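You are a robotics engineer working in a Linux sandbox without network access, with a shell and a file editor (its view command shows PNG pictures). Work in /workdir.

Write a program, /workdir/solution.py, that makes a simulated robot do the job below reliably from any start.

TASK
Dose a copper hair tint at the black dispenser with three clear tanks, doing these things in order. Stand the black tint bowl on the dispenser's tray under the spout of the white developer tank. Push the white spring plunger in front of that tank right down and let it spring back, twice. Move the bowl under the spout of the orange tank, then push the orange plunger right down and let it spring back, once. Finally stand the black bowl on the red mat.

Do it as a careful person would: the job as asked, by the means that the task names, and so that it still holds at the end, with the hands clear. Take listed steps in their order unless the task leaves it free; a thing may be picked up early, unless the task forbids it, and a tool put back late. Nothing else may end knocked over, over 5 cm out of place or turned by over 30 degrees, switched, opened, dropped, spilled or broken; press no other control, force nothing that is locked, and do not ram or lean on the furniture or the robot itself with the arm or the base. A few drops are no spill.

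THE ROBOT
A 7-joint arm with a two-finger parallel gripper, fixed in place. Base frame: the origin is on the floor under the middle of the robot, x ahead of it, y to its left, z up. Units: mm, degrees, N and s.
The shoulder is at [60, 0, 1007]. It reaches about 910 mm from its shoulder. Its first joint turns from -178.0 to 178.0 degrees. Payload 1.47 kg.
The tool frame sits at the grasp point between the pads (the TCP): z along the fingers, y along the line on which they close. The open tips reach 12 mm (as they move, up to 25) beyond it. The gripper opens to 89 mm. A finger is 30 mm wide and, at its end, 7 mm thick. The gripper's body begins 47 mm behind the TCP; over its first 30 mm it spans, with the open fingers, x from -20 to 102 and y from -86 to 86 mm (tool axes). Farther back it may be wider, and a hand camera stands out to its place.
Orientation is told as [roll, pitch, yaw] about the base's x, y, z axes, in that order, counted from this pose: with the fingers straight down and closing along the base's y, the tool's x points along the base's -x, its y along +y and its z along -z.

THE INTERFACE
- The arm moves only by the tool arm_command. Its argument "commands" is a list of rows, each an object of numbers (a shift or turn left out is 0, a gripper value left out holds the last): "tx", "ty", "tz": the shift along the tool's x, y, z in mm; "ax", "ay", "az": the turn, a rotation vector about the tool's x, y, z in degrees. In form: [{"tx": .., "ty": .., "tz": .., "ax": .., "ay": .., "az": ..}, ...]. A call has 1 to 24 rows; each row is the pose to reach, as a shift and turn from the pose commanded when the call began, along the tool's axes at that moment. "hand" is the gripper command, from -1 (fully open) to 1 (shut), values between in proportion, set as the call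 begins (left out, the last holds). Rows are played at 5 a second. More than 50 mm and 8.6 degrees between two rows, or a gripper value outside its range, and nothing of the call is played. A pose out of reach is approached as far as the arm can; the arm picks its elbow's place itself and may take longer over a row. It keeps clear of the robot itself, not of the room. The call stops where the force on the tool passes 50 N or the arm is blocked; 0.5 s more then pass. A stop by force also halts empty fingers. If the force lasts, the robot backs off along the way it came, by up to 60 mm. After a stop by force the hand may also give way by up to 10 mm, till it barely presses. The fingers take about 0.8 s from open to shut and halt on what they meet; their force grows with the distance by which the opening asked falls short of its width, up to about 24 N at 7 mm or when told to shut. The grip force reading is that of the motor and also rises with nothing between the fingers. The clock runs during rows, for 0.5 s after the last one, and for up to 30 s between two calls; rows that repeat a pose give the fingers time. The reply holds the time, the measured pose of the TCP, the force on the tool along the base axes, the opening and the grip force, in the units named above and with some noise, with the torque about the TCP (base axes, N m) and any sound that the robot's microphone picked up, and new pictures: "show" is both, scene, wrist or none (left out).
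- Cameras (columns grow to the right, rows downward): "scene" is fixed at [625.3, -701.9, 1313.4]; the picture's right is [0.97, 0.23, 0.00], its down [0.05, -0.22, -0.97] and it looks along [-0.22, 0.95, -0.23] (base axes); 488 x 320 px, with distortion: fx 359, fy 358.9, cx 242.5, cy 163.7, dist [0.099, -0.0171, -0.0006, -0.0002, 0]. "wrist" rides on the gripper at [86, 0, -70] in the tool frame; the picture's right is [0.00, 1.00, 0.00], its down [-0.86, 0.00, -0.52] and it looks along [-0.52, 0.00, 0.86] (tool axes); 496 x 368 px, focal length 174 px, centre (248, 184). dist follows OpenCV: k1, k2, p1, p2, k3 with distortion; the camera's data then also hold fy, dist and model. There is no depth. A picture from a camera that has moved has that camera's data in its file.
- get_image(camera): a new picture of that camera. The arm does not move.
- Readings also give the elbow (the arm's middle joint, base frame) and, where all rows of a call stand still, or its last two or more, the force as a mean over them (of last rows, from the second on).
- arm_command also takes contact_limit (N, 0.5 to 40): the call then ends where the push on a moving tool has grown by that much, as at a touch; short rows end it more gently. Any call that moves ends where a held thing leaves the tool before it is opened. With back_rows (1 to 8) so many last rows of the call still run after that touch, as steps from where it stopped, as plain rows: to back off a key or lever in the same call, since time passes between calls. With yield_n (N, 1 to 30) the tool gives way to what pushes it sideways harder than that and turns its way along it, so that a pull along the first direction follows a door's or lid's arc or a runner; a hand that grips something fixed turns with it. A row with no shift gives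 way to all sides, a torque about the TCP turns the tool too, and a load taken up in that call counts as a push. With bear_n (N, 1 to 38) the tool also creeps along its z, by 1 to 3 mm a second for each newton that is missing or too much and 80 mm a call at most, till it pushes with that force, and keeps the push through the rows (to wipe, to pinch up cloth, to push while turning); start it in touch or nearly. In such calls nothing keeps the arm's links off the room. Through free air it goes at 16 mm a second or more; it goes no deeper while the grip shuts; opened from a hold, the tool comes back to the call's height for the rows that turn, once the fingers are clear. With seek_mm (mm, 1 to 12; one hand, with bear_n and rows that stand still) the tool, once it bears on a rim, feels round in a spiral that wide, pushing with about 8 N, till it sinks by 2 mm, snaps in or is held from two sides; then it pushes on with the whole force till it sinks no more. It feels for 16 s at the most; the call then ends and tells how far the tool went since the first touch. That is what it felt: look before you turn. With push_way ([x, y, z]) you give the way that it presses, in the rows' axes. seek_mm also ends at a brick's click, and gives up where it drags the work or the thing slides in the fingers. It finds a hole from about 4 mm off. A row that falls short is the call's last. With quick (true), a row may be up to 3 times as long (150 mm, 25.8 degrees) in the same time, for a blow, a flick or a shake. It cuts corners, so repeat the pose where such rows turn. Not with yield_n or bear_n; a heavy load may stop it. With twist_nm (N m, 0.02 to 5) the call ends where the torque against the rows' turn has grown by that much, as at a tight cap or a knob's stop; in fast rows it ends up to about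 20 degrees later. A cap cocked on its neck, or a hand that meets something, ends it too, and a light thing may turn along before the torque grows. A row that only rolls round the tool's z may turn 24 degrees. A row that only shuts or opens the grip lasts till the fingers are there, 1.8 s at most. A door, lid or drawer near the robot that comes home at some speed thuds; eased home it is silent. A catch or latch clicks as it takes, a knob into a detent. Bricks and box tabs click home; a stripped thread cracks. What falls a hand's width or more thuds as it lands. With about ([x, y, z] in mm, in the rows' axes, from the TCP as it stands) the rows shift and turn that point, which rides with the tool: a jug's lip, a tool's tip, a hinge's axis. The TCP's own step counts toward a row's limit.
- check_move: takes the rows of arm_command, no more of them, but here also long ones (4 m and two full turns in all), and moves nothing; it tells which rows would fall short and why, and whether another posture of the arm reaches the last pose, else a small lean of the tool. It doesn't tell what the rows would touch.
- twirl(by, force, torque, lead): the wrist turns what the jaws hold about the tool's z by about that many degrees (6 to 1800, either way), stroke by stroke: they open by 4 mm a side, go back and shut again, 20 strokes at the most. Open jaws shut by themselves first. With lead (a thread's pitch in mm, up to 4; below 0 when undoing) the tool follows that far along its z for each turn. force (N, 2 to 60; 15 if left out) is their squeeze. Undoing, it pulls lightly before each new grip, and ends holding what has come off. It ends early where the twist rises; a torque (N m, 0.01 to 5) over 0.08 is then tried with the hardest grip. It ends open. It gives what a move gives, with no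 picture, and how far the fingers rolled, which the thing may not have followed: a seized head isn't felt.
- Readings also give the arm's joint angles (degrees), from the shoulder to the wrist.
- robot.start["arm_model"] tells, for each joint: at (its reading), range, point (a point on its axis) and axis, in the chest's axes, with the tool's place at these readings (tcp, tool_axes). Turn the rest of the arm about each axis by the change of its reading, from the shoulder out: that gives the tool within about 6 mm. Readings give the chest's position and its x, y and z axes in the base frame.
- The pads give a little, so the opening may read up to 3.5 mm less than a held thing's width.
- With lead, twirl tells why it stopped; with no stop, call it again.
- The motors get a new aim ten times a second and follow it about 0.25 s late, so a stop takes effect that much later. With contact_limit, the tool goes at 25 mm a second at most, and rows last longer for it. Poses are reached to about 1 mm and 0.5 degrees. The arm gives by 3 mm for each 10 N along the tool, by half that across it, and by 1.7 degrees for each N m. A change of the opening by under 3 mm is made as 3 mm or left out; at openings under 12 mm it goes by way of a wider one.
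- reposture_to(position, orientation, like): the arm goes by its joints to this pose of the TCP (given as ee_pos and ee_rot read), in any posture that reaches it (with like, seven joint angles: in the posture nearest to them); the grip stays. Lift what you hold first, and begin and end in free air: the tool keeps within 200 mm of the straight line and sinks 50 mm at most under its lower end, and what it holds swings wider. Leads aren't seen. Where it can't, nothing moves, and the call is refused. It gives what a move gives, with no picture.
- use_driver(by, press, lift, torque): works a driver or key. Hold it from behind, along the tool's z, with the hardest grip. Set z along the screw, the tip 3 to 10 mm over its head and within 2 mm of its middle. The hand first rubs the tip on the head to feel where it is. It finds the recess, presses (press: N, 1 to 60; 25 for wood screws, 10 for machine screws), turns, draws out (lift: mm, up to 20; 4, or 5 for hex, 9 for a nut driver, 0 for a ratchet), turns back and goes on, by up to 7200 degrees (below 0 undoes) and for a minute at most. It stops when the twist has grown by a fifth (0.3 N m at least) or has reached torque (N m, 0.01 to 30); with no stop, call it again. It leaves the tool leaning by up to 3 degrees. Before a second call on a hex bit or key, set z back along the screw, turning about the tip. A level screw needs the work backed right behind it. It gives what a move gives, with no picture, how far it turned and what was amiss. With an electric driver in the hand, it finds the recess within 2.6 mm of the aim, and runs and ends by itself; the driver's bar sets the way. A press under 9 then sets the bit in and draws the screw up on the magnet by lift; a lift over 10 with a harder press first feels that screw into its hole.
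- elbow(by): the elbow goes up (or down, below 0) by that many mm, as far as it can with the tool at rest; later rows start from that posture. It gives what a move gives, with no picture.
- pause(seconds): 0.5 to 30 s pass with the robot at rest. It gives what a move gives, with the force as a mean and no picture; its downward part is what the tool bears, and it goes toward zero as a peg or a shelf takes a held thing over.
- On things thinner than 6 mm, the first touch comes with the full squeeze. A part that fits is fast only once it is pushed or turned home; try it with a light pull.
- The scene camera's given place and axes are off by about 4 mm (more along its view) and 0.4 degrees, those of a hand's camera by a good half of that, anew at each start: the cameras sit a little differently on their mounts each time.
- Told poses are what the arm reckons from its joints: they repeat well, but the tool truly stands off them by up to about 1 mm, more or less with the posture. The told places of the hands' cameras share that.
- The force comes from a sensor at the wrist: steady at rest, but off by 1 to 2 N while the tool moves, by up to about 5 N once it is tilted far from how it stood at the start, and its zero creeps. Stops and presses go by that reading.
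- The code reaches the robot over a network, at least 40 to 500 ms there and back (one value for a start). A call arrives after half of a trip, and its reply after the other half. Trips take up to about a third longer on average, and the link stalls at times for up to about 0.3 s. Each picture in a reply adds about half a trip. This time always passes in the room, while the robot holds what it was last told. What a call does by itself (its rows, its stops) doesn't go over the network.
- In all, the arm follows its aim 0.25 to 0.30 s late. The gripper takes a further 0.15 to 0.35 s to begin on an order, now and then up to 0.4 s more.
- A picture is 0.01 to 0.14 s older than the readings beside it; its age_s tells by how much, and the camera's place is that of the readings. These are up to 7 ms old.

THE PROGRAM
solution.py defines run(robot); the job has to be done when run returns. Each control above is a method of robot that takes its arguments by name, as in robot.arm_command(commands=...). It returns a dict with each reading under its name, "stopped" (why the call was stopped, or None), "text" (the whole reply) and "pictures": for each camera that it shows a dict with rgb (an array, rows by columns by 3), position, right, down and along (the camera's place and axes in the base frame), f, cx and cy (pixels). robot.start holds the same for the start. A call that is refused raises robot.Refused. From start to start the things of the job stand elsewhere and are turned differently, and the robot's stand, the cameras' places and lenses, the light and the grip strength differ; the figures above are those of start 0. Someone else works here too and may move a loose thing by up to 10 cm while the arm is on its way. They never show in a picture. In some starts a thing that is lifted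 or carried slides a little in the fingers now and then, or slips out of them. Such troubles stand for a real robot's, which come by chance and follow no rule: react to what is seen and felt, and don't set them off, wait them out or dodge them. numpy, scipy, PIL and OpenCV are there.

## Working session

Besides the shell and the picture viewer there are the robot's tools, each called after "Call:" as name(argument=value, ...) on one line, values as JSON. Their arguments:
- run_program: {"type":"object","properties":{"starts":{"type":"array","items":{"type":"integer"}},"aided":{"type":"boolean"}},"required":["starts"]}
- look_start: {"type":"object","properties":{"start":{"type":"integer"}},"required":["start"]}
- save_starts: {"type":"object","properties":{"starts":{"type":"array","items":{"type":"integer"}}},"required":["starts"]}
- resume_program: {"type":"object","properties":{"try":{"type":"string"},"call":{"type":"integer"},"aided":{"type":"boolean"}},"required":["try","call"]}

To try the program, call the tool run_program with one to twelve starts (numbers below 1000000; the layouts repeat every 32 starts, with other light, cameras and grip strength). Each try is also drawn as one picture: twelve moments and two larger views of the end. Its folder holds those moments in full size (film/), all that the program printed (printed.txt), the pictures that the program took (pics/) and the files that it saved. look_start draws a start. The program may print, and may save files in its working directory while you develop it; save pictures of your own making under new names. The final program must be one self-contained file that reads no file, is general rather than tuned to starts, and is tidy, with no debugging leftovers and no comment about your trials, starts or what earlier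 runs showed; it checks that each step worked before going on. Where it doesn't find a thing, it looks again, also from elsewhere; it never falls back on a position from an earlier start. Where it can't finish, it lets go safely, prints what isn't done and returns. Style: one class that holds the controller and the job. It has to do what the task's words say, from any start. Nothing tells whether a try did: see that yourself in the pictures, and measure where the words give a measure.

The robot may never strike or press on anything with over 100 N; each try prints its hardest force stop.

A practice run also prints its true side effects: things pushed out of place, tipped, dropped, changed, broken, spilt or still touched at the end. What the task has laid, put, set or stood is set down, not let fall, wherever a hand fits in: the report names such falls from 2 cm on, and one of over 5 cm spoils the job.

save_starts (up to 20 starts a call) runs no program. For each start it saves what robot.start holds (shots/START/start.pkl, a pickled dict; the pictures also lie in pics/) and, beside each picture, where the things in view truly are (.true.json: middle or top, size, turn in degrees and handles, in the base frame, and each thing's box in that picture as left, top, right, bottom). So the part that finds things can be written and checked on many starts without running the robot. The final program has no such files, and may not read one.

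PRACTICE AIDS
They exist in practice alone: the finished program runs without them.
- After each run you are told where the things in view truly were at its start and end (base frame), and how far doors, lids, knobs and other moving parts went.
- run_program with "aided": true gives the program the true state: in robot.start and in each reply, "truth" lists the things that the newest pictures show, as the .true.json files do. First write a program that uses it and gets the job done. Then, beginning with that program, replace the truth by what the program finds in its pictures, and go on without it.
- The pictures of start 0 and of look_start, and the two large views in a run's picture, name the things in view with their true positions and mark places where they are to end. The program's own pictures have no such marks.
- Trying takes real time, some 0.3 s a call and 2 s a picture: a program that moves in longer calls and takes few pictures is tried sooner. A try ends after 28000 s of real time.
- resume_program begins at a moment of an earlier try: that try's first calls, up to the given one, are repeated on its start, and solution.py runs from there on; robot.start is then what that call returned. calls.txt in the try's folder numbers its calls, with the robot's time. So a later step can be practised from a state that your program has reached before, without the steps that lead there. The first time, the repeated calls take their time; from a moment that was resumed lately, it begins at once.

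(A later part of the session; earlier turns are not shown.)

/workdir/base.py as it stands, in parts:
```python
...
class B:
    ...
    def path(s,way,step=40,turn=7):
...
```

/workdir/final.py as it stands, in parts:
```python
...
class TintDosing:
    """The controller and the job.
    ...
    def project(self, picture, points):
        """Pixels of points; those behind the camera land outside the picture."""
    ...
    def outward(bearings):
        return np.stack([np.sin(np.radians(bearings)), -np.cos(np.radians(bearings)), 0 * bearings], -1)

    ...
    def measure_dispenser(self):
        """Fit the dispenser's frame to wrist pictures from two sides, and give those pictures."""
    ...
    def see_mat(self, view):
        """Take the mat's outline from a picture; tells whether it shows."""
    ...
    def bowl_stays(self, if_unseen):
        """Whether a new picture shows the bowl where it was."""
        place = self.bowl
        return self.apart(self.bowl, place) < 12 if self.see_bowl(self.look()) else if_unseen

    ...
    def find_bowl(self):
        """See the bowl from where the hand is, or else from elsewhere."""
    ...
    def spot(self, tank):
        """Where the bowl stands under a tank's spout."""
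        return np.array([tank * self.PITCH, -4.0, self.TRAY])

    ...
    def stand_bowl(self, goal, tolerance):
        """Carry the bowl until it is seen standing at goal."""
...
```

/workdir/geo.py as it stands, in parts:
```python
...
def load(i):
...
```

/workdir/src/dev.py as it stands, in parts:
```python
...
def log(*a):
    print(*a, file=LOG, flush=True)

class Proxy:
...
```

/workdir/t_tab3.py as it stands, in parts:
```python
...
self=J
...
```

View /workdir/v/ends.png

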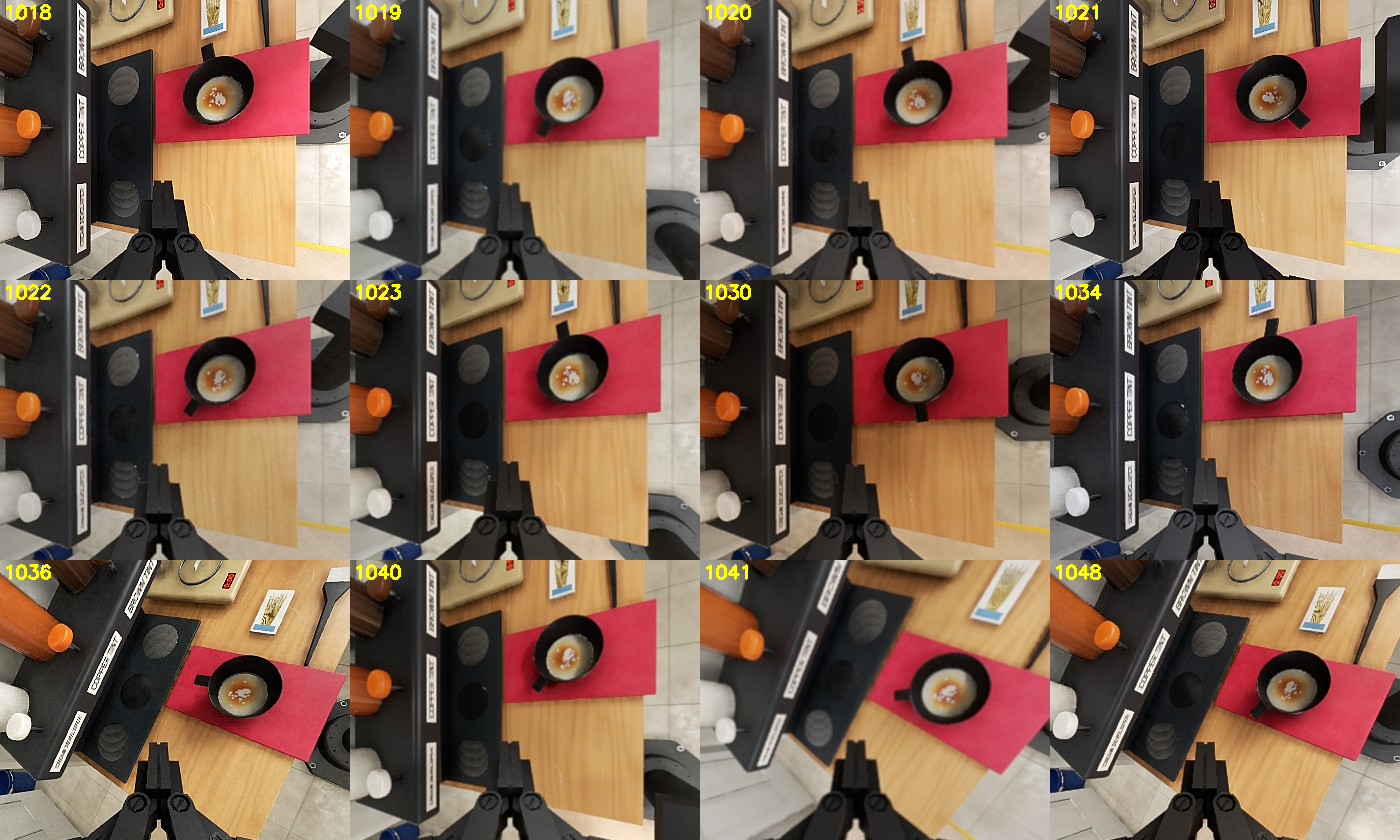

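```bash
cd /workdir; cut -c1-200 runs/010_start1034/log.txt | sed -n 18,125p
```

```text
bowl rec4 True ['0.90@[  16. -294.]', '0.35@[266. -58.]'] [  15.  -292.6  880. ] 158 was None None
bowl rec5 True ['0.94@[  16. -294.]', '0.31@[158. -38.]'] [  14.8 -292.8  880. ] 158 was [  15.  -292.6  880. ] 158
== carry to [  0.  -4. 892.]
   #10 t27 rep n0  -> [ 135.  -332.7 1029.8] F[-0.8  0.8 -0.7] o0.0 
go 200 36 4.5s [ -81.   38.   63.   90.   17.   97. -133.]
   #11 t30 arm n6 {'hand': 0.2359550561797753} -> [ 135.4 -332.8 1030.1] F[-0.9  0.2 -1. ] o34.0 
   #12 t31 arm n1 {'show': 'wrist'} -> [ 135.4 -332.8 1030.1] F[-0.9  0.3 -1.1] o34.0 
bowl rec6 True ['0.84@[  16. -294.]', '0.32@[ 36. -54.]'] [  14.9 -291.3  880. ] 158 was [  14.8 -292.8  880. ] 158
   #13 t34 arm n7  -> [  78.7 -339.4  959.7] F[-0.6  0.3 -0.9] o34.0 
   #14 t34 arm n1 {'show': 'wrist'} -> [  78.8 -339.4  959.9] F[-0.7  0.3 -0.9] o34.0 
bowl rec7 True ['0.83@[  18. -292.]', '0.34@[  -2. -122.]'] [  16.2 -291.2  880. ] 158 was [  14.9 -291.3  880. ] 158
   #15 t39 arm n9 {'contact_limit': 5} -> [  37.9 -344.9  931.1] F[-0.7  0.2 -1.1] o34.0 
reach True
   #16 t41 arm n6 {'hand': 1.0} -> [  37.5 -345.7  931.1] F[-0.8  0.3 -0.5] o8.8 
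   #17 t43 arm n5  -> [  37.7 -345.2  950.8] F[-0.8  0.2 -1.5] o8.8 
   #18 t47 arm n15  -> [ -36.1 -180.2  951.1] F[-0.3  0.3 -1.7] o8.8 
   #19 t53 arm n15 {'contact_limit': 5} -> [-37.1 -49.7 950.6] F[-0.4  0.4 -1.5] o8.4 
   #20 t55 arm n18 {'contact_limit': 3} -> [-36.8 -49.7 943. ] F[-0.4  0.1 -0.2] o8.4 stopped in row 7: the force on the tool changed by as much as was asked; the commanded pose now lies on the row's 
   #21 t58 arm n6 {'hand': 0.2359550561797753} -> [-36.8 -49.7 943. ] F[-0.4  0.2 -0.9] o34.4 
   #22 t59 arm n5  -> [-10.8 -83.4 971.6] F[-0.1  0.3 -1. ] o34.4 
   #23 t62 arm n9  -> [  25.5 -184.2 1041.6] F[-0.3  0.3 -1.1] o34.4 
   #24 t63 arm n1 {'show': 'wrist'} -> [  25.5 -184.1 1041.6] F[-0.4  0.1 -1.2] o34.4 
bowl rec8 True ['0.15@[146. -84.]', '0.77@[-4. -4.]'] [ -4.3  -4.8 892. ] 96 was [ -0.9  -3.7 892. ] 98.2411250668225
== press 0 2
   #25 t66 arm n6 {'hand': 1.0} -> [  25.5 -184.1 1041.6] F[-0.3  0.1 -1. ] o0.0 
   #26 t68 rep n0  -> [  14.3 -136.4 1100.5] F[-0.3  0.3 -0.9] o0.0 
   #27 t70 rep n0  -> [   5.8  -86.6 1178.7] F[-0.1 -0.5  0.1] o0.0 
go 120 99 0.4s [ -16.   14.   20.   86.  -10.   36. -128.]
   #28 t71 arm n1 {'show': 'wrist'} -> [   5.9  -86.9 1178.6] F[ 0.1  0.  -0.5] o0.0 
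bowl rec9 True ['0.22@[  50. -130.]', '0.68@[-4. -6.]'] [ -3.4  -6.1 892. ] 100 was [ -4.3  -4.8 892. ] 96
   #29 t74 arm n4  -> [   5.7   -7.1 1178.8] F[ 0.1 -0.1 -0.2] o0.0 
   #30 t75 arm n5  -> [   5.9   -7.2 1159. ] F[ 0.1  0.  -0.3] o0.0 
   #31 t78 arm n9  -> [   5.1   -7.3 1130.2] F[-1.6 -0.3  8.8] o0.0 heard: click
   #32 t79 arm n3  -> [   5.1   -7.5 1127. ] F[-1.7 -0.4 10. ] o0.0 
   #33 t81 arm n3  -> [   5.2   -7.9 1123.4] F[-1.8 -0.3 11. ] o0.0 
   #34 t82 arm n3  -> [   5.2   -8.  1122.9] F[-1.8 -0.4 14.6] o0.0 
   #35 t85 arm n11  -> [   5.8   -7.1 1162.7] F[ 0.   0.  -0.5] o0.0 
stroke True
   #36 t87 arm n5  -> [   5.8  -86.7 1178.3] F[ 0.  -0.2 -0.2] o0.0 
   #37 t88 arm n1 {'show': 'wrist'} -> [   5.6  -86.8 1178.2] F[ 0.3  0.  -0.5] o0.0 
bowl rec10 True ['0.22@[  50. -134.]', '0.51@[-10. -16.]'] [-10.3 -16.1 892. ] 106 was [ -3.4  -6.1 892. ] 100
pressed 1
   #38 t91 rep n0  -> [   4.4 -120.8 1166.2] F[0.6 0.  0. ] o0.0 
   #39 t93 rep n0  -> [  13.8 -156.8 1158.7] F[ 0.5 -0.1  0.2] o0.0 
   #40 t95 rep n0  -> [  29.9 -194.9 1157.7] F[0.5 0.  0.5] o0.0 
   #41 t97 rep n0  -> [  51.7 -234.2 1165.7] F[ 0.6 -0.2  0.8] o0.0 
go 24 10 0.2s [ -4.  -2.  14.  98. -37.  68. 116.]
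   #42 t98 arm n1 {'show': 'wrist'} -> [  51.6 -234.  1165.6] F[ 0.6 -0.1  0.8] o0.0 
disp match 0.96 [848.  26.] -91.7
   #43 t101 rep n0  -> [  85.6 -249.3 1132.8] F[ 0.4 -0.1  0.8] o0.0 
   #44 t103 rep n0  -> [  98.5 -253.3 1120.2] F[ 0.2 -0.2  0.2] o0.0 
   #45 t105 rep n0  -> [ 109.3 -248.1 1130.5] F[-0.3  0.  -0.1] o0.0 
   #46 t107 rep n0  -> [ 129.1 -234.3 1165.3] F[-0.2  0.1 -0.7] o0.0 
go 24 10 0.3s [ -35.    6.   11.   87.   38.   79. -125.]
   #47 t108 arm n1 {'show': 'wrist'} -> [ 128.9 -234.3 1165. ] F[-0.2  0.2 -0.7] o0.0 
disp match 0.78 [845.  17.] -88.7
fit True [842.5  25.9] -89.81 [ 1.6  2.7 -0.2]
== carry to [  0.  -4. 892.]
   #48 t113 rep n0  -> [  54.2 -180.4 1041.5] F[-0.1  0.6 -0.4] o0.0 
go 83 30 2.6s [ -32.   14.   14.  103.   60.   63. -123.]
   #49 t115 arm n6 {'hand': 0.2359550561797753} -> [  54.7 -180.7 1041.6] F[-0.6  0.3 -0.8] o34.0 
   #50 t116 arm n1 {'show': 'wrist'} -> [  54.7 -180.7 1041.6] F[-0.5  0.1 -0.7] o34.0 
bowl rec13 True ['0.14@[ 78. -82.]', '0.67@[-4. -8.]'] [ -3.9  -7.9 892. ] 108 was [-10.3 -16.1 892. ] 106
   #51 t120 arm n9  -> [ 14.3 -85.3 972.3] F[-0.7  0.2 -0.9] o34.0 
   #52 t121 arm n1 {'show': 'wrist'} -> [ 14.2 -85.4 972.2] F[-0.6  0.3 -0.8] o34.0 
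bowl rec14 True ['0.15@[  16. -116.]', '0.62@[-4. -6.]'] [ -4.1  -6.8 892. ] 102 was [ -3.9  -7.9 892. ] 108
   #53 t124 arm n9 {'contact_limit': 5} -> [-22.3 -60.1 943. ] F[-0.6  0.2 -0.9] o34.0 
reach True
   #54 t127 arm n6 {'hand': 1.0} -> [-21.8 -60.4 944.1] F[-0.3 -0.1 -0.2] o8.8 
   #55 t129 arm n3  -> [-22.  -59.6 951.6] F[-0.5  0.2 -1.5] o8.8 
   #56 t131 arm n6  -> [-27.9 -79.4 951. ] F[-0.5  0.1 -1.5] o8.8 
   #57 t133 arm n4 {'contact_limit': 5} -> [-26.2 -52.9 951.3] F[-0.7  0.1 -1.4] o8.8 
   #58 t135 arm n17 {'contact_limit': 3} -> [-26.6 -53.1 944. ] F[-0.6  0.2 -0.3] o8.8 stopped in row 7: the force on the tool changed by as much as was asked; the commanded pose now lies on the row's
   #59 t137 arm n6 {'hand': 0.2359550561797753} -> [-26.6 -53.1 944.1] F[-0.4  0.2 -0.8] o33.6 
   #60 t139 arm n5  -> [  5.1 -83.1 972.6] F[-0.3  0.4 -0.7] o33.6 
   #61 t142 arm n9  -> [  47.5 -178.2 1043.2] F[-0.3  0.1 -0.9] o33.6 
   #62 t143 arm n1 {'show': 'wrist'} -> [  47.3 -178.  1043. ] F[-0.3 -0.1 -1.1] o33.6 
bowl rec15 True ['0.15@[   8. -104.]', '0.66@[ 0. -6.]'] [  0.9  -6.2 892. ] 92 was [  0.3  -3.2 892. ] 91.9789142647089
== press 0 1
   #63 t146 arm n6 {'hand': 1.0} -> [  47.3 -178.  1043. ] F[-0.1  0.1 -1. ] o0.0 
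   #64 t148 rep n0  -> [  35.  -139.5 1079. ] F[ 0.1  0.  -0.4] o0.0 
   #65 t150 rep n0  -> [   5.2  -86.1 1179.4] F[ 0.4 -0.3  0.2] o0.0 
go 120 99 0.4s [ -10.   14.   14.   86.   -8.   36. -128.]
   #66 t150 arm n1 {'show': 'wrist'} -> [   5.1  -86.4 1179. ] F[ 0.3 -0.1 -0.2] o0.0 
bowl rec16 True ['0.22@[  44. -128.]', '0.52@[-2. -6.]'] [ -0.8  -6.9 892. ] 92 was [  0.9  -6.2 892. ] 92
   #67 t153 arm n4  -> [   5.9   -7.1 1177.4] F[ 0.5 -0.2 -0.2] o0.0 
   #68 t156 arm n5  -> [   5.2   -7.1 1157.6] F[ 0.3 -0.1  0.1] o0.0 
   #69 t159 arm n9  -> [   5.8   -7.9 1129.8] F[ 0.1 -1.   9.4] o0.0 heard: click
   #70 t160 arm n3  -> [   5.7   -8.  1125.8] F[ 0.3 -0.8 10.6] o0.0 
   #71 t161 arm n3  -> [   5.8   -8.2 1123. ] F[-0.5 -1.  12.1] o0.0 
   #72 t163 arm n3  -> [   5.8   -8.3 1122.8] F[-0.4 -1.1 15.5] o0.0 
   #73 t166 arm n11  -> [   5.9   -7.  1161.9] F[0.4 0.2 0. ] o0.0 
stroke True
   #74 t167 arm n5  -> [   6.   -87.5 1178. ] F[ 0.7 -0.4 -0.1] o0.0 
pressed 1
== carry to [145.  -4. 892.]
   #75 t171 rep n0  -> [  21.6 -148.8 1072. ] F[-0.1  0.1 -0.5] o0.0 
   #76 t173 rep n0  -> [  38.  -188.1 1036.9] F[-0.2  0.2 -0.8] o0.0 
go 68 19 1.6s [ -26.    5.   13.  118.   81.   48. -128.]
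   #77 t175 arm n6 {'hand': 0.2359550561797753} -> [  38.  -188.  1036.8] F[ 0.   0.2 -0.8] o34.0 
   #78 t176 arm n1 {'show': 'wrist'} -> [  38.  -188.  1036.8] F[-0.1  0.2 -0.8] o34.0 
bowl rec17 True ['0.14@[   2. -106.]', '0.66@[ 2. -4.]'] [  0.4  -5.5 892. ] 92 was [ -0.8  -6.9 892. ] 92
   #79 t180 arm n9  -> [ -3.4 -85.8 966.2] F[-0.4  0.1 -0.8] o34.0 
   #80 t181 arm n1 {'show': 'wrist'} -> [ -3.3 -85.7 966.4] F[-0.4  0.2 -0.7] o34.0 
bowl rec18 True ['0.13@[ -14. -116.]', '0.58@[ 0. -4.]'] [  0.7  -4.9 892. ] 92 was [  0.4  -5.5 892. ] 92
   #81 t184 arm n9 {'contact_limit': 5} -> [-34.5 -50.4 942.8] F[-0.2  0.3 -0.6] o34.0 
reach True
   #82 t187 arm n6 {'hand': 1.0} -> [-34.2 -50.3 943.7] F[ 1.2 -0.4  1.8] o7.9 
```

```bash
cd /workdir; grep -v '^   #' runs/010_start1022/log.txt | cut -c1-200; echo; tail -22 runs/010_start1040/log.txt | cut -c1-260
```

```text
disp match 0.92 [ 756. -144.] -135.0
disp match 0.75 [ 756. -156.] -132.0
go 24 10 0.2s [ 62.  24. -63.  74. -18. 100. 140.]
disp match 0.93 [ 754. -155.] -132.0
go 24 10 0.1s [ 22. -38. -31. 129.  -7.  47. -62.]
disp match 0.78 [ 761. -169.] -136.0
fit True [ 756. -156.] -134.98 [ 0.3 -0.1  2.8]
mat True (array([ 218., -236.], dtype=float32), array([165., 291.]))
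bowl rec4 True ['0.94@[  48. -270.]', '0.42@[262. -56.]'] [  45.7 -270.5  880. ] -68 was None None
bowl rec5 True ['0.94@[  48. -272.]', '0.33@[158. -42.]'] [  45.3 -271.3  880. ] -68 was [  45.7 -270.5  880. ] -68
== carry to [  0.  -4. 892.]
go 105 76 2.0s [ 18. -28.  20. 146. -52.  69. 130.]
bowl rec6 True ['0.84@[  48. -272.]', '0.33@[ 274. -110.]'] [  45.5 -269.8  880. ] -66 was [  45.3 -271.3  880. ] -68
bowl rec7 True ['0.81@[  48. -274.]', '0.32@[  22. -120.]'] [  45.8 -271.   880. ] -68 was [  45.5 -269.8  880. ] -66
reach True
bowl rec8 True ['0.15@[  -4. -118.]', '0.76@[-4. -6.]'] [ -3.2  -6.4 892. ] -88 was [ -0.5  -4.4 892. ] -98.01699765400129
== press 0 2
go 120 99 0.7s [-14.   8.  15.  89. -40.  55. -74.]
bowl rec9 True ['0.21@[  44. -132.]', '0.72@[-2. -6.]'] [ -3.   -6.9 892. ] -88 was [ -3.2  -6.4 892. ] -88
stroke True
bowl rec10 True ['0.22@[ 294. -106.]', '0.61@[ -2. -12.]'] [ -4.1 -11.5 892. ] -92 was [ -3.   -6.9 892. ] -88
stroke True
pressed 2
== carry to [145.  -4. 892.]
go 48 33 0.8s [ 41.  26. -28.  88. -44.  81. 127.]
bowl rec11 True ['0.14@[   8. -106.]', '0.63@[-2. -6.]'] [ -3.  -10.9 892. ] -92 was [ -4.1 -11.5 892. ] -92
bowl rec12 True ['0.17@[266. -94.]', '0.58@[-4. -8.]'] [ -2.4 -10.  892. ] -90 was [ -3.  -10.9 892. ] -92
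reach True
bowl rec13 True ['0.20@[314. -82.]', '0.61@[146. -26.]'] [145.7 -29.  892. ] -98 was [144.1 -30.8 892. ] -99.64158675654465
== carry to [145.  -4. 892.]
go 49 34 1.5s [ 55.  10. -45. 109. -48.  82. 135.]
bowl rec14 True ['0.20@[ 48. -92.]', '0.59@[146. -26.]'] [144.8 -29.9 892. ] -104 was [145.7 -29.  892. ] -98
bowl rec15 True ['0.13@[192. -94.]', '0.60@[146. -28.]'] [146.  -27.5 892. ] -100 was [144.8 -29.9 892. ] -104
reach True
bowl rec16 True ['0.17@[152. -96.]', '0.60@[146.  -4.]'] [146.1  -7.3 892. ] -96 was [144.6  -4.  892. ] -99.87945282136889
== press 1 1
go 120 59 0.6s [  24.   -1.  -39.   94.  -17.   61. -101.]
bowl rec17 True ['0.19@[  72. -106.]', '0.57@[148. -10.]'] [146.2  -7.  892. ] -98 was [146.1  -7.3 892. ] -96
stroke True
pressed 1
go 24 10 0.3s [ 62.  23. -64.  76. -19.  99. 139.]
mat True (array([ 218., -238.], dtype=float32), array([288., 165.]))
bowl rec19 True ['0.27@[ 176. -378.]', '0.55@[148. -10.]'] [146.1  -7.  892. ] -106 was [146.2  -7.  892. ] -98
== carry to [ 218.49995422 -238.          887.        ]
go 200 123 5.6s [ 50.  47. -60.  78. -21.  92. 123.]
bowl rec20 True ['0.25@[ 328. -386.]', '0.59@[146.  -4.]'] [146.3  -6.2 892. ] -98 was [146.1  -7.  892. ] -106
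bowl rec21 True ['0.14@[130. -82.]', '0.62@[148.  -4.]'] [147.1  -4.9 892. ] -98 was [146.3  -6.2 892. ] -98
reach True
bowl rec22 True ['0.85@[ 220. -240.]', '0.36@[240. -46.]'] [ 219.6 -237.9  887. ] -128 was [ 218.8 -238.6  887. ] -127.99999472775185
go 24 10 0.2s [ 64.  26. -69.  76. -15.  99. 137.]
mat True (array([ 218., -236.], dtype=float32), array([165., 291.]))
bowl rec24 True ['0.90@[ 218. -238.]', '0.41@[264. -56.]'] [ 219.5 -238.5  887. ] -128 was [ 219.6 -237.9  887. ] -128
holds [(34, 1, 48), (33, 1, 55), (42, 1, 55), (38, 1, 62), (50, 1, 62), (-16, -1, 62), (-27, -1, 62)]

reach True
   #89 t211 arm n6 {'hand': 1.0} -> [191.8 -38.  943.6] F[0.8 0.6 0.6] o7.5 
   #90 t212 arm n3  -> [192.7 -38.4 950.8] F[-0.3  0.1 -2. ] o7.5 
   #91 t218 arm n21  -> [ 268.  -267.3  950.9] F[-0.2 -0.4 -1.7] o7.5 
   #92 t219 arm n2 {'contact_limit': 5} -> [ 267.8 -267.1  951. ] F[-0.2 -0.4 -1.6] o7.5 
   #93 t221 arm n18 {'contact_limit': 3} -> [ 268.6 -267.5  939.1] F[-0.6 -0.4 -1. ] o7.5 stopped in row 9: the force on the tool changed by as much as was asked; the commanded pose now lies on the row's line, as far along as the tool got
   #94 t224 arm n6 {'hand': 0.2359550561797753} -> [ 267.9 -266.6  939.2] F[-0.5 -0.1 -1.2] o34.5 
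   #95 t226 arm n5  -> [ 249.8 -308.5  963.2] F[-0.3 -0.2 -1.1] o34.5 
   #96 t228 arm n7  -> [ 225.5 -365.8 1033.2] F[-0.2 -0.3 -1.3] o34.5 
   #97 t229 arm n1 {'show': 'wrist'} -> [ 225.7 -365.8 1033.1] F[-0.2 -0.3 -1.2] o34.5 
bowl rec19 True ['0.79@[ 224. -234.]', '0.38@[ 48. -96.]'] [ 221.7 -237.4  887. ] -130 was [ 221.2 -236.9  887. ] -131.95584231653112
   #98 t232 arm n6 {'hand': 1.0} -> [ 225.7 -365.8 1033.2] F[-0.1 -0.4 -1.3] o0.0 
   #99 reposture_to REFUSED it found no way there; nothing moved
   #100 t236 arm n12  -> [ 171.1 -501.3 1122. ] F[ 0.3  0.1 -1. ] o0.0 
   #101 reposture_to REFUSED it found no way there; nothing moved
   #102 t240 arm n13  -> [  50.2 -232.6 1163.8] F[-0.7  0.  -1.4] o0.0 
   #103 t241 arm n2  -> [  51.7 -234.7 1164.8] F[-0.4 -0.4 -0.9] o0.0 
go 24 10 0.3s [-89. -52.  33. 134.  34.  54.  28.]
   #104 t242 arm n1 {'show': 'wrist'} -> [  51.6 -234.7 1164.9] F[-0.5 -0.4 -0.9] o0.0 
mat True (array([ 220., -236.], dtype=float32), array([285., 162.]))
bowl rec21 True ['0.89@[ 224. -240.]', '0.38@[264. -54.]'] [ 224.2 -238.7  887. ] -130 was [ 221.7 -237.4  887. ] -130
holds [(16, 1, 62), (27, 1, 62), (-34, -1, 48), (-33, -1, 55), (-42, -1, 55), (-27, -1, 62), (-38, -1, 62), (-50, -1, 62)]
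```

```bash
cd /workdir; grep -n -A14 "bowl rec12" runs/010_start1022/log.txt | cut -c1-220; cat > t_two.py <<'E'
import pickle,sys,cv2,numpy as np
sys.path.insert(0,'.')
import final
ims=[]
for a in sys.argv[1:]:
    run,k=a.split(':')
    r=pickle.load(open('runs/%s/rec%03d.pkl'%(run,int(k)),'rb'))
    j=final.TintDosing.__new__(final.TintDosing); j.station=r['station']; j.trim=r['trim']
    v=r['v']; im=v['rgb'].astype(np.float32); im=(255*(im/255)**0.55).astype(np.uint8)
    S=3
    c=j.project(v,r['bowl'][None]+50*final.UP)[0]
    x0,y0=int(c[0])-75,int(c[1])-75
    big=cv2.resize(im,None,fx=S,fy=S,interpolation=cv2.INTER_CUBIC)
    rim=r['bowl']+50*final.UP+59*j.outward(np.arange(0,360,10))
    for p in j.project(v,rim): cv2.circle(big,(int((p[0]+.5)*S),int((p[1]+.5)*S)),1,(0,255,0),-1)
    big=cv2.copyMakeBorder(big,300,300,300,300,cv2.BORDER_CONSTANT)
    crop=big[300+y0*S:300+(y0+150)*S,300+x0*S:300+(x0+150)*S].copy()
    cv2.putText(crop,a,(3,15),0,0.5,(255,255,0),1)
    ims.append(crop)
while len(ims)%3: ims.append(ims[0]*0)
cv2.imwrite('v/two.png',np.vstack([np.hstack(ims[i:i+3]) for i in range(0,len(ims),3)])[...,::-1])
E
python t_two.py 010_start1034:9 010_start1034:10 010_start1034:16 010_start1019:9 010_start1019:10 010_start1023:10
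```

```text
85:bowl rec12 True ['0.17@[266. -94.]', '0.58@[-4. -8.]'] [ -2.4 -10.  892. ] -90 was [ -3.  -10.9 892. ] -92
86-   #59 t134 arm n9 {'contact_limit': 5} -> [ 34.9 -53.8 943.4] F[ 2.1  0.3 -0.1] o33.8 
87-reach True
88-   #60 t137 arm n6 {'hand': 1.0} -> [ 34.7 -53.8 943.7] F[2.5 0.4 0.7] o7.6 
89-   #61 t139 arm n3  -> [ 34.8 -53.8 951.4] F[ 2.1  0.3 -0.8] o7.6 
90-   #62 t142 arm n13  -> [173.3 -80.3 952.9] F[3.3 1.3 3. ] o3.2 
91-   #63 t143 arm n17 {'contact_limit': 3} -> [173.8 -80.5 953. ] F[2.3 0.6 1.4] o3.2 stopped in row 2: the force on the tool changed by as much as was asked; the commanded pose now lies on the row's line, as far along 
92-   #64 t146 arm n6 {'hand': 0.2359550561797753} -> [174.4 -79.6 953.1] F[ 1.9 -0.1 -0.2] o33.8 
93-   #65 t148 arm n5  -> [ 142.7 -108.5  981.1] F[ 2.3  0.  -0.4] o33.8 
94-   #66 t150 arm n9  -> [ 100.2 -203.6 1051.8] F[ 2.   0.  -0.5] o33.8 
95-   #67 t151 arm n1 {'show': 'wrist'} -> [ 100.3 -203.5 1051.7] F[ 2.   0.1 -0.4] o33.8 
96-bowl rec13 True ['0.20@[314. -82.]', '0.61@[146. -26.]'] [145.7 -29.  892. ] -98 was [144.1 -30.8 892. ] -99.64158675654465
97-== carry to [145.  -4. 892.]
98-   #68 t155 rep n0  -> [ 100.5 -203.1 1041.9] F[ 2.1 -0.2 -0.1] o33.8 
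99-go 49 34 1.5s [ 55.  10. -45. 109. -48.  82. 135.]
```

View /workdir/v/two.png

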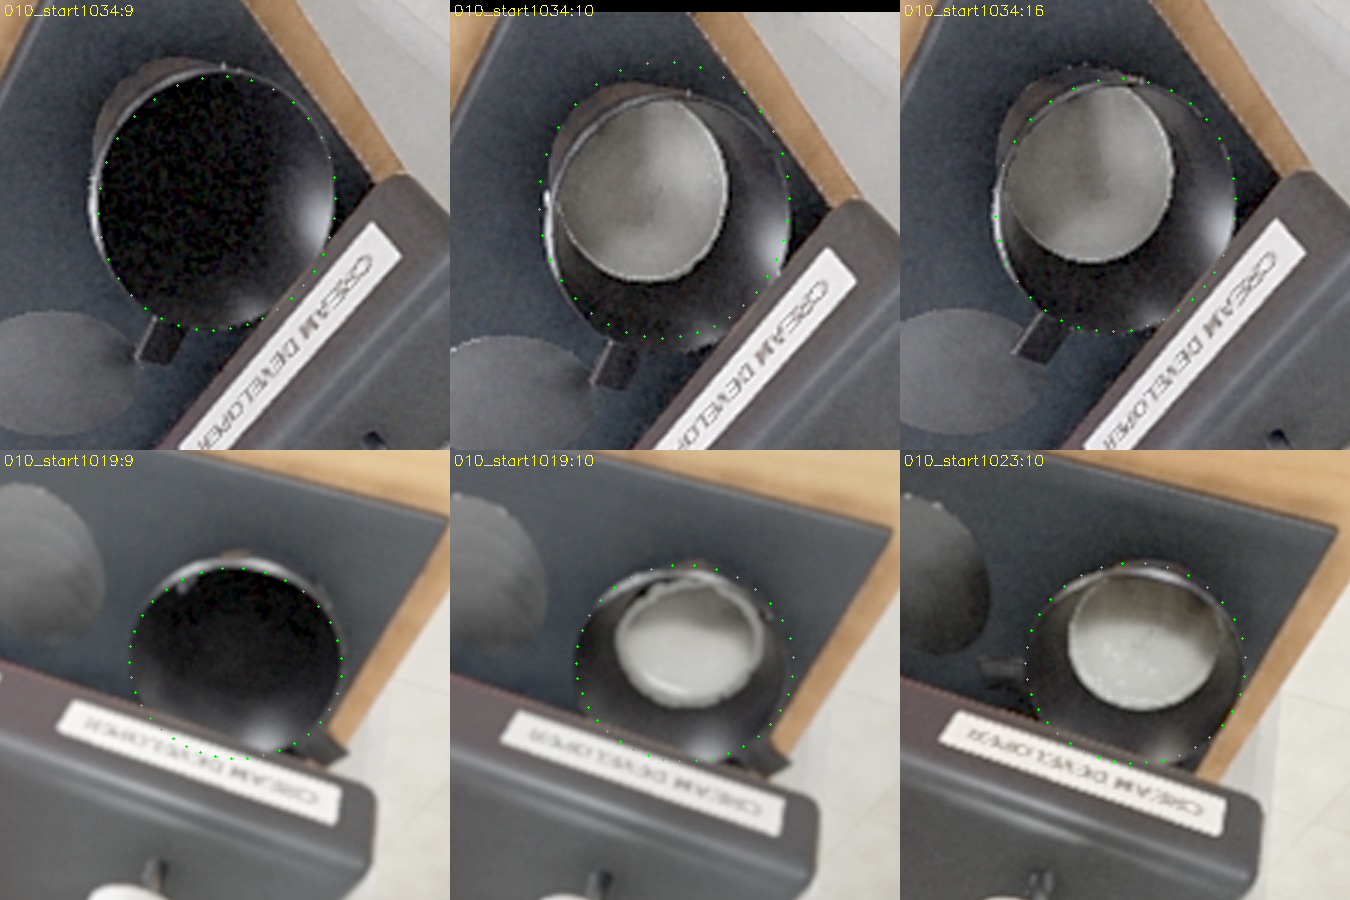

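```bash
cd /workdir; cat > t_pre.py <<'E'
import glob,re
n=0;un=0;sc=[]
for d in sorted(glob.glob('runs/0*_start*')):
    try: L=open(d+'/log.txt').read().splitlines()
    except: continue
    if d[5:8] not in ('007','008','009','010'): continue
    inp=False
    for l in L:
        if l.startswith('== press'): inp=True
        elif l.startswith('pressed'): inp=False
        elif inp and l.startswith('bowl'):
            n+=1
            m=re.match(r"bowl (rec\d+) (\w+) \['([\d.]+)@.*?', '([\d.]+)@.*?'\]",l)
            sc.append(float(m[4]))
            if m[2]=='False': un+=1; print(d,l[:120])
print(n,un,sorted(sc)[:12])
E
python t_pre.py; cat src/fault.py; cat mk.sh; grep -n "def press" -B1 -A60 src/c_job.py | head -75
```

```text
58 0 [0.41, 0.47, 0.48, 0.51, 0.51, 0.52, 0.52, 0.52, 0.52, 0.52, 0.52, 0.53]


class Fault(Dev):
    """Practice only: lets the bowl fall or shifts it behind the controller's back."""
    def __init__(s, p, plan):
        super().__init__(p); s.plan = dict(plan); s.nc = 0; s.np = 0
    def carry(s, route):
        s.nc += 1; share = s.plan.pop("drop%d" % s.nc, None)
        if share is None: return super().carry(route)
        log("FAULT drop", share)
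        s.fingers(0); s.move(route[4:5], step=6)
        in_hand = np.linalg.solve(route[3], s.yawed(s.bowl, s.tab))
        leg, f = share
        s.move(route[5:leg] + [list(s.between(route[leg - 1], route[leg], 20))[int(f * 20) - 1]], step=14)
        s.fingers(22)
        bowl = s.here() @ in_hand
        s.bowl, s.tab = s.standing(bowl[:3, 3]), np.degrees(np.arctan2(bowl[1, 0], bowl[0, 0]))
        s.let_go()
    def shove(s, d):
        log("FAULT shove", d); was = s.bowl, s.tab
        s.stand_bowl(s.standing(s.bowl + [*d, 0]), 15); s.bowl, s.tab = was; log("FAULT done")
    def stand_bowl(s, goal, tol):
        key = "pre%d" % (0 if goal[0] == 0 else 1 if goal[0] == 145 else 2)
        if tol != 15 and key in s.plan: s.shove(s.plan.pop(key))
        return super().stand_bowl(goal, tol)
    def press(s, tank, n):
        if "press%d" % tank in s.plan: s.shove(s.plan.pop("press%d" % tank))
        return super().press(tank, n)

PLANS = [
    {"drop1": (7, 0.25), "press1": (60, -10)},
    {"drop1": (7, 0.40), "pre2": (-20, -90)},
    {"press0": (10, -95), "drop5": (6, 0.3)},
    {"pre0": (85, 20), "pre1": (70, 10), "drop6": (6, 0.25)},
    {"pre0": (-30, -60), "press0": (-25, 20), "pre2": (95, 0)},
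    {"drop1": (7, 0.33), "drop3": (6, 0.5), "drop5": (6, 0.33)},
]

def run(robot):
    p = Proxy(robot); k = int(abs(robot.start["pictures"]["scene"]["position"][0]) * 10) % len(PLANS)
    import os
    m = [int(x) for x in __import__("re").findall(r"start(\d+)", os.getcwd())]
    if m: k = m[-1] % len(PLANS)
    j = Fault(p, PLANS[k]); p.job = j; print("plan", k, PLANS[k])
    try:
        j.run()
    except Exception:
        traceback.print_exc(); log(traceback.format_exc())
    print("clock", j.reply["clock"], "calls", p.n, "left", j.plan)
cd /workdir; cat src/a_head.py src/b_vision.py src/c_job.py > final.py
if [ "$1" = dev ]; then cat final.py src/dev.py > solution.py; fi
140-
141:    def press(self, tank, strokes):
142-        """Make strokes with a tank's plunger as long as the bowl stays under its spout; tells how many were made."""
143-        options = list(product((15, 30, 45), range(-70, 71, 35), range(0, 360, 45)))
144-        touches = [self.touch(tank, *option) for option in options]
145-        routes = [[self.shifted(touch, shift) for shift in ([0, -80, 30], [0, 0, 30], [0, 0, -self.STROKE])]
146-                  for touch in touches]
147-        self.fingers(0)
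148-        costs = [lean / 120 - min(self.rim_in_sight(route[0]), 0.7) for (lean, _, _), route in zip(options, routes)]
149-        number = self.go(routes, costs)
150-        if number is None:
151-            raise RuntimeError("the arm has no way to the plunger")
152-        before, above, _ = routes[number]
153-        for made in range(strokes):
154-            if not self.bowl_stays(if_unseen=True):
155-                return made
156-            try:
157-                if not (self.move([above]) and self.stroke(touches[number])):
158-                    return made
159-            finally:
160-                self.move([above, before])
161-        return strokes
162-
163-    # ---- the job
164-
165-    def get_bearings(self):
166-        """Find the dispenser, the mat and the bowl, and the holds with which the arm gets from spout to spout."""
167-        self.spot_dispenser()
168-        views = self.measure_dispenser()
169-        any(self.see_mat(view) for view in views)
170-        if not any([self.see_bowl(view) for view in views]):
171-            self.find_bowl()
172-        _, owner, worst = self.rate([self.route(self.spot(0), self.spot(1), hold[0], *hold) for hold in self.HOLDS])
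173-        if len(owner):
174-            self.holds = [self.HOLDS[number] for number in np.unique(owner[worst >= min(0.5, 0.7 * worst.max())])]
175-
176-    def dose(self, tank, strokes):
177-        """Stand the bowl under a tank's spout and work its plunger."""
178-        for _ in range(4):
179-            self.stand_bowl(self.spot(tank), 10)
180-            strokes -= self.press(tank, strokes)
181-            if not strokes:
182-                return
183-            self.measure_dispenser()
184-        raise RuntimeError("the plunger couldn't be pushed down")
185-
186-    def serve(self):
187-        """Stand the bowl on the mat and check it from above, with the hand clear."""
188-        for _ in range(4):
189-            for side in (1, -1, 1):
190-                view = self.survey(side)
191-                if view is not None and self.see_mat(view):
192-                    break
193-            else:
194-                raise RuntimeError("the mat wasn't found")
195-            self.see_bowl(view)
196-            if self.on_mat(self.bowl) > self.FOOT_R + 8:
197-                return
198-            x, y = self.mat.mean(0)
199-            self.stand_bowl(np.array([x, max(y, -300), self.MAT]), 20)
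200-        raise RuntimeError("the bowl doesn't stand on the mat")
201-
```

```bash
cd /workdir; python - <<'E'
p='src/c_job.py'; s=open(p).read()
def rep(a,b):
    global s
    assert s.count(a)==1,a
    s=s.replace(a,b)
rep("def press(self, tank, strokes):","def press(self, tank, strokes, just_seen):")
rep("if not self.bowl_stays(if_unseen=True):","if not self.bowl_stays(just_seen and not made):")
rep("""        any(self.see_mat(view) for view in views)
""","""        for view in views:
            if self.see_mat(view):
                break
""")
rep("""        for _ in range(4):
            self.stand_bowl(self.spot(tank), 10)
            strokes -= self.press(tank, strokes)
            if not strokes:
                return
            self.measure_dispenser()
""","""        for attempt in range(6):
            self.stand_bowl(self.spot(tank), 10)
            strokes -= self.press(tank, strokes, just_seen=attempt > 0)
            if not strokes:
                return
            self.measure_dispenser()
            self.find_bowl()
""")
open(p,'w').write(s)
p='src/dev.py'; s=open(p).read()
rep("""    def press(s, tank, n):
        log("== press", tank, n); r = super().press(tank, n)""","""    def press(s, tank, n, just_seen):
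        log("== press", tank, n); r = super().press(tank, n, just_seen)""")
open(p,'w').write(s)
E
cat > src/blind.py <<'E'


class Blind(Dev):
    """Practice only: the pictures taken at the plunger never show the bowl."""
    at_plunger = False
    def press(s, *a, **k):
        s.at_plunger = True
        try: return super().press(*a, **k)
        finally: s.at_plunger = False
    def see_bowl(s, view):
        if s.at_plunger: log("FAULT blind"); return False
        return super().see_bowl(view)

def run(robot):
    p = Proxy(robot); j = Blind(p); p.job = j
    try:
        j.run()
    except Exception:
        traceback.print_exc(); log(traceback.format_exc())
    print("clock", j.reply["clock"], "calls", p.n)
E
sh mk.sh dev; cat src/blind.py >> solution.py; python -c "import solution" ; rm -f log.txt; python -m pyflakes final.py 2>&1 | head; awk 'length>120' final.py | wc -l
```

```text
python3.13: No module named pyflakes
0
```

Call:
run_program(starts=[2058,2022,2035], aided=true)

```text
start 2058: the program ran to its end; ended at 314 s after 140 calls; force stops 0; side effects: none; picture: runs/011_start2058/film.png
truly, at the start (base frame, mm): tint bowl middle [567.0, 3.0, 905.0], turned -22.0 degrees; tray under the cream developer spout top [845.0, 25.0, 892.0], turned -90.0 degrees; cream developer pump middle [845.0, 25.0, 1113.0], slid to -0.0 (shut 0.0, open 22.0); tray under the copper tint spout top [845.0, -120.0, 892.0], turned -90.0 degrees; copper tint pump middle [845.0, -120.0, 1113.0], slid to -0.0 (shut 0.0, open 22.0); heat mat middle [609.0, -195.0, 883.0], turned -90.0 degrees
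truly, at the end (base frame, mm): tint bowl middle [594.0, -201.0, 912.0], turned -152.0 degrees; tray under the cream developer spout top [845.0, 25.0, 892.0], turned -90.0 degrees; cream developer pump middle [845.0, 25.0, 1113.0], slid to -0.0 (shut 0.0, open 22.0); tray under the copper tint spout top [845.0, -120.0, 892.0], turned -90.0 degrees; copper tint pump middle [845.0, -120.0, 1113.0], slid to -0.0 (shut 0.0, open 22.0); heat mat middle [609.0, -195.0, 883.0], turned -90.0 degrees; brown tint pump middle [845.0, -265.0, 1113.0], slid to -0.0 (shut 0.0, open 22.0); tint dispenser middle [880.0, -120.0, 1072.0], turned -90.0 degrees
truly, parts that move: cream developer pump slides from 0 (shut) to 22 (open) mm: -0 at the start, -0 to 22 on the way, -0 at the end; copper tint pump slides from 0 (shut) to 22 (open) mm: -0 at the start, -0 to 22 on the way, -0 at the end; brown tint pump slides from 0 (shut) to 22 (open) mm: -0 at the start, -0 to -0 on the way, -0 at the end; tinting chest first drawer slides from 0 (shut) to 376 (open) mm: 0 at the start, 0 to 0 on the way, 0 at the end; tint mixer paddle turns from 0 (shut) to 360 (open) degrees: -0 at the start, -0 to -0 on the way, -0 at the end; tint mixer head slides from 0 (shut) to 105 (open) mm: -0 at the start, -0 to -0 on the way, -0 at the end; tinting chest second drawer slides from 0 (shut) to 376 (open) mm: 0 at the start, 0 to 0 on the way, 0 at the end; tint mixer start button slides from 0 (shut) to 2 (open) mm: -0 at the start, -0 to -0 on the way, -0 at the end
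The tint is dosed and the bowl stands on the mat.
clock 313.5 calls 140

start 2022: the program ran to its end; ended at 308 s after 140 calls; force stops 0; side effects: none; picture: runs/011_start2022/film.png
truly, at the start (base frame, mm): tint bowl middle [347.0, -455.0, 905.0], turned 93.0 degrees; tray under the cream developer spout top [325.0, -745.0, 892.0], turned 180.0 degrees; cream developer pump middle [325.0, -745.0, 1113.0], slid to -0.0 (shut 0.0, open 22.0); tray under the copper tint spout top [180.0, -745.0, 892.0], turned 180.0 degrees; copper tint pump middle [180.0, -745.0, 1113.0], slid to -0.0 (shut 0.0, open 22.0); heat mat middle [105.0, -509.0, 883.0], turned 180.0 degrees
truly, at the end (base frame, mm): tint bowl middle [122.0, -502.0, 912.0], turned 13.0 degrees; tray under the cream developer spout top [325.0, -745.0, 892.0], turned 180.0 degrees; cream developer pump middle [325.0, -745.0, 1113.0], slid to -0.0 (shut 0.0, open 22.0); tray under the copper tint spout top [180.0, -745.0, 892.0], turned 180.0 degrees; copper tint pump middle [180.0, -745.0, 1113.0], slid to -0.0 (shut 0.0, open 22.0); heat mat middle [105.0, -509.0, 883.0], turned 180.0 degrees; brown tint pump middle [35.0, -745.0, 1113.0], slid to -0.0 (shut 0.0, open 22.0); tint dispenser middle [180.0, -780.0, 1072.0], turned 180.0 degrees
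truly, parts that move: cream developer pump slides from 0 (shut) to 22 (open) mm: -0 at the start, -0 to 22 on the way, -0 at the end; copper tint pump slides from 0 (shut) to 22 (open) mm: -0 at the start, -0 to 22 on the way, -0 at the end; brown tint pump slides from 0 (shut) to 22 (open) mm: -0 at the start, -0 to -0 on the way, -0 at the end; tinting chest first drawer slides from 0 (shut) to 376 (open) mm: 0 at the start, 0 to 0 on the way, 0 at the end; tinting chest second drawer slides from 0 (shut) to 376 (open) mm: 0 at the start, 0 to 0 on the way, 0 at the end; tint mixer paddle turns from 0 (shut) to 360 (open) degrees: -0 at the start, -0 to -0 on the way, -0 at the end; tint mixer head slides from 0 (shut) to 105 (open) mm: -0 at the start, -0 to -0 on the way, -0 at the end; tint mixer start button slides from 0 (shut) to 2 (open) mm: -0 at the start, -0 to -0 on the way, -0 at the end
The tint is dosed and the bowl stands on the mat.
clock 308.2 calls 140

start 2035: the program ran to its end; ended at 296 s after 141 calls; force stops 0; side effects: none; picture: runs/011_start2035/film.png
truly, at the start (base frame, mm): tint bowl middle [388.0, -411.0, 905.0], turned 90.0 degrees; tray under the cream developer spout top [425.0, -645.0, 892.0], turned 180.0 degrees; cream developer pump middle [425.0, -645.0, 1113.0], slid to -0.0 (shut 0.0, open 22.0); tray under the copper tint spout top [280.0, -645.0, 892.0], turned 180.0 degrees; copper tint pump middle [280.0, -645.0, 1113.0], slid to -0.0 (shut 0.0, open 22.0); heat mat middle [205.0, -409.0, 883.0], turned 180.0 degrees
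truly, at the end (base frame, mm): tint bowl middle [222.0, -402.0, 912.0], turned 18.0 degrees; tray under the cream developer spout top [425.0, -645.0, 892.0], turned 180.0 degrees; cream developer pump middle [425.0, -645.0, 1113.0], slid to -0.0 (shut 0.0, open 22.0); tray under the copper tint spout top [280.0, -645.0, 892.0], turned 180.0 degrees; copper tint pump middle [280.0, -645.0, 1113.0], slid to -0.0 (shut 0.0, open 22.0); heat mat middle [205.0, -409.0, 883.0], turned -180.0 degrees; brown tint pump middle [135.0, -645.0, 1113.0], slid to -0.0 (shut 0.0, open 22.0); tint dispenser middle [280.0, -680.0, 1072.0], turned 180.0 degrees
truly, parts that move: cream developer pump slides from 0 (shut) to 22 (open) mm: -0 at the start, -0 to 22 on the way, -0 at the end; copper tint pump slides from 0 (shut) to 22 (open) mm: -0 at the start, -0 to 22 on the way, -0 at the end; brown tint pump slides from 0 (shut) to 22 (open) mm: -0 at the start, -0 to -0 on the way, -0 at the end; tinting chest first drawer slides from 0 (shut) to 376 (open) mm: 0 at the start, 0 to 0 on the way, 0 at the end; tinting chest second drawer slides from 0 (shut) to 376 (open) mm: 0 at the start, 0 to 0 on the way, 0 at the end; tint mixer head slides from 0 (shut) to 105 (open) mm: -0 at the start, -0 to -0 on the way, -0 at the end; tint mixer paddle turns from 0 (shut) to 360 (open) degrees: -0 at the start, -0 to -0 on the way, -0 at the end; tint mixer start button slides from 0 (shut) to 2 (open) mm: -0 at the start, -0 to -0 on the way, -0 at the end
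The tint is dosed and the bowl stands on the mat.
clock 295.7 calls 141
```

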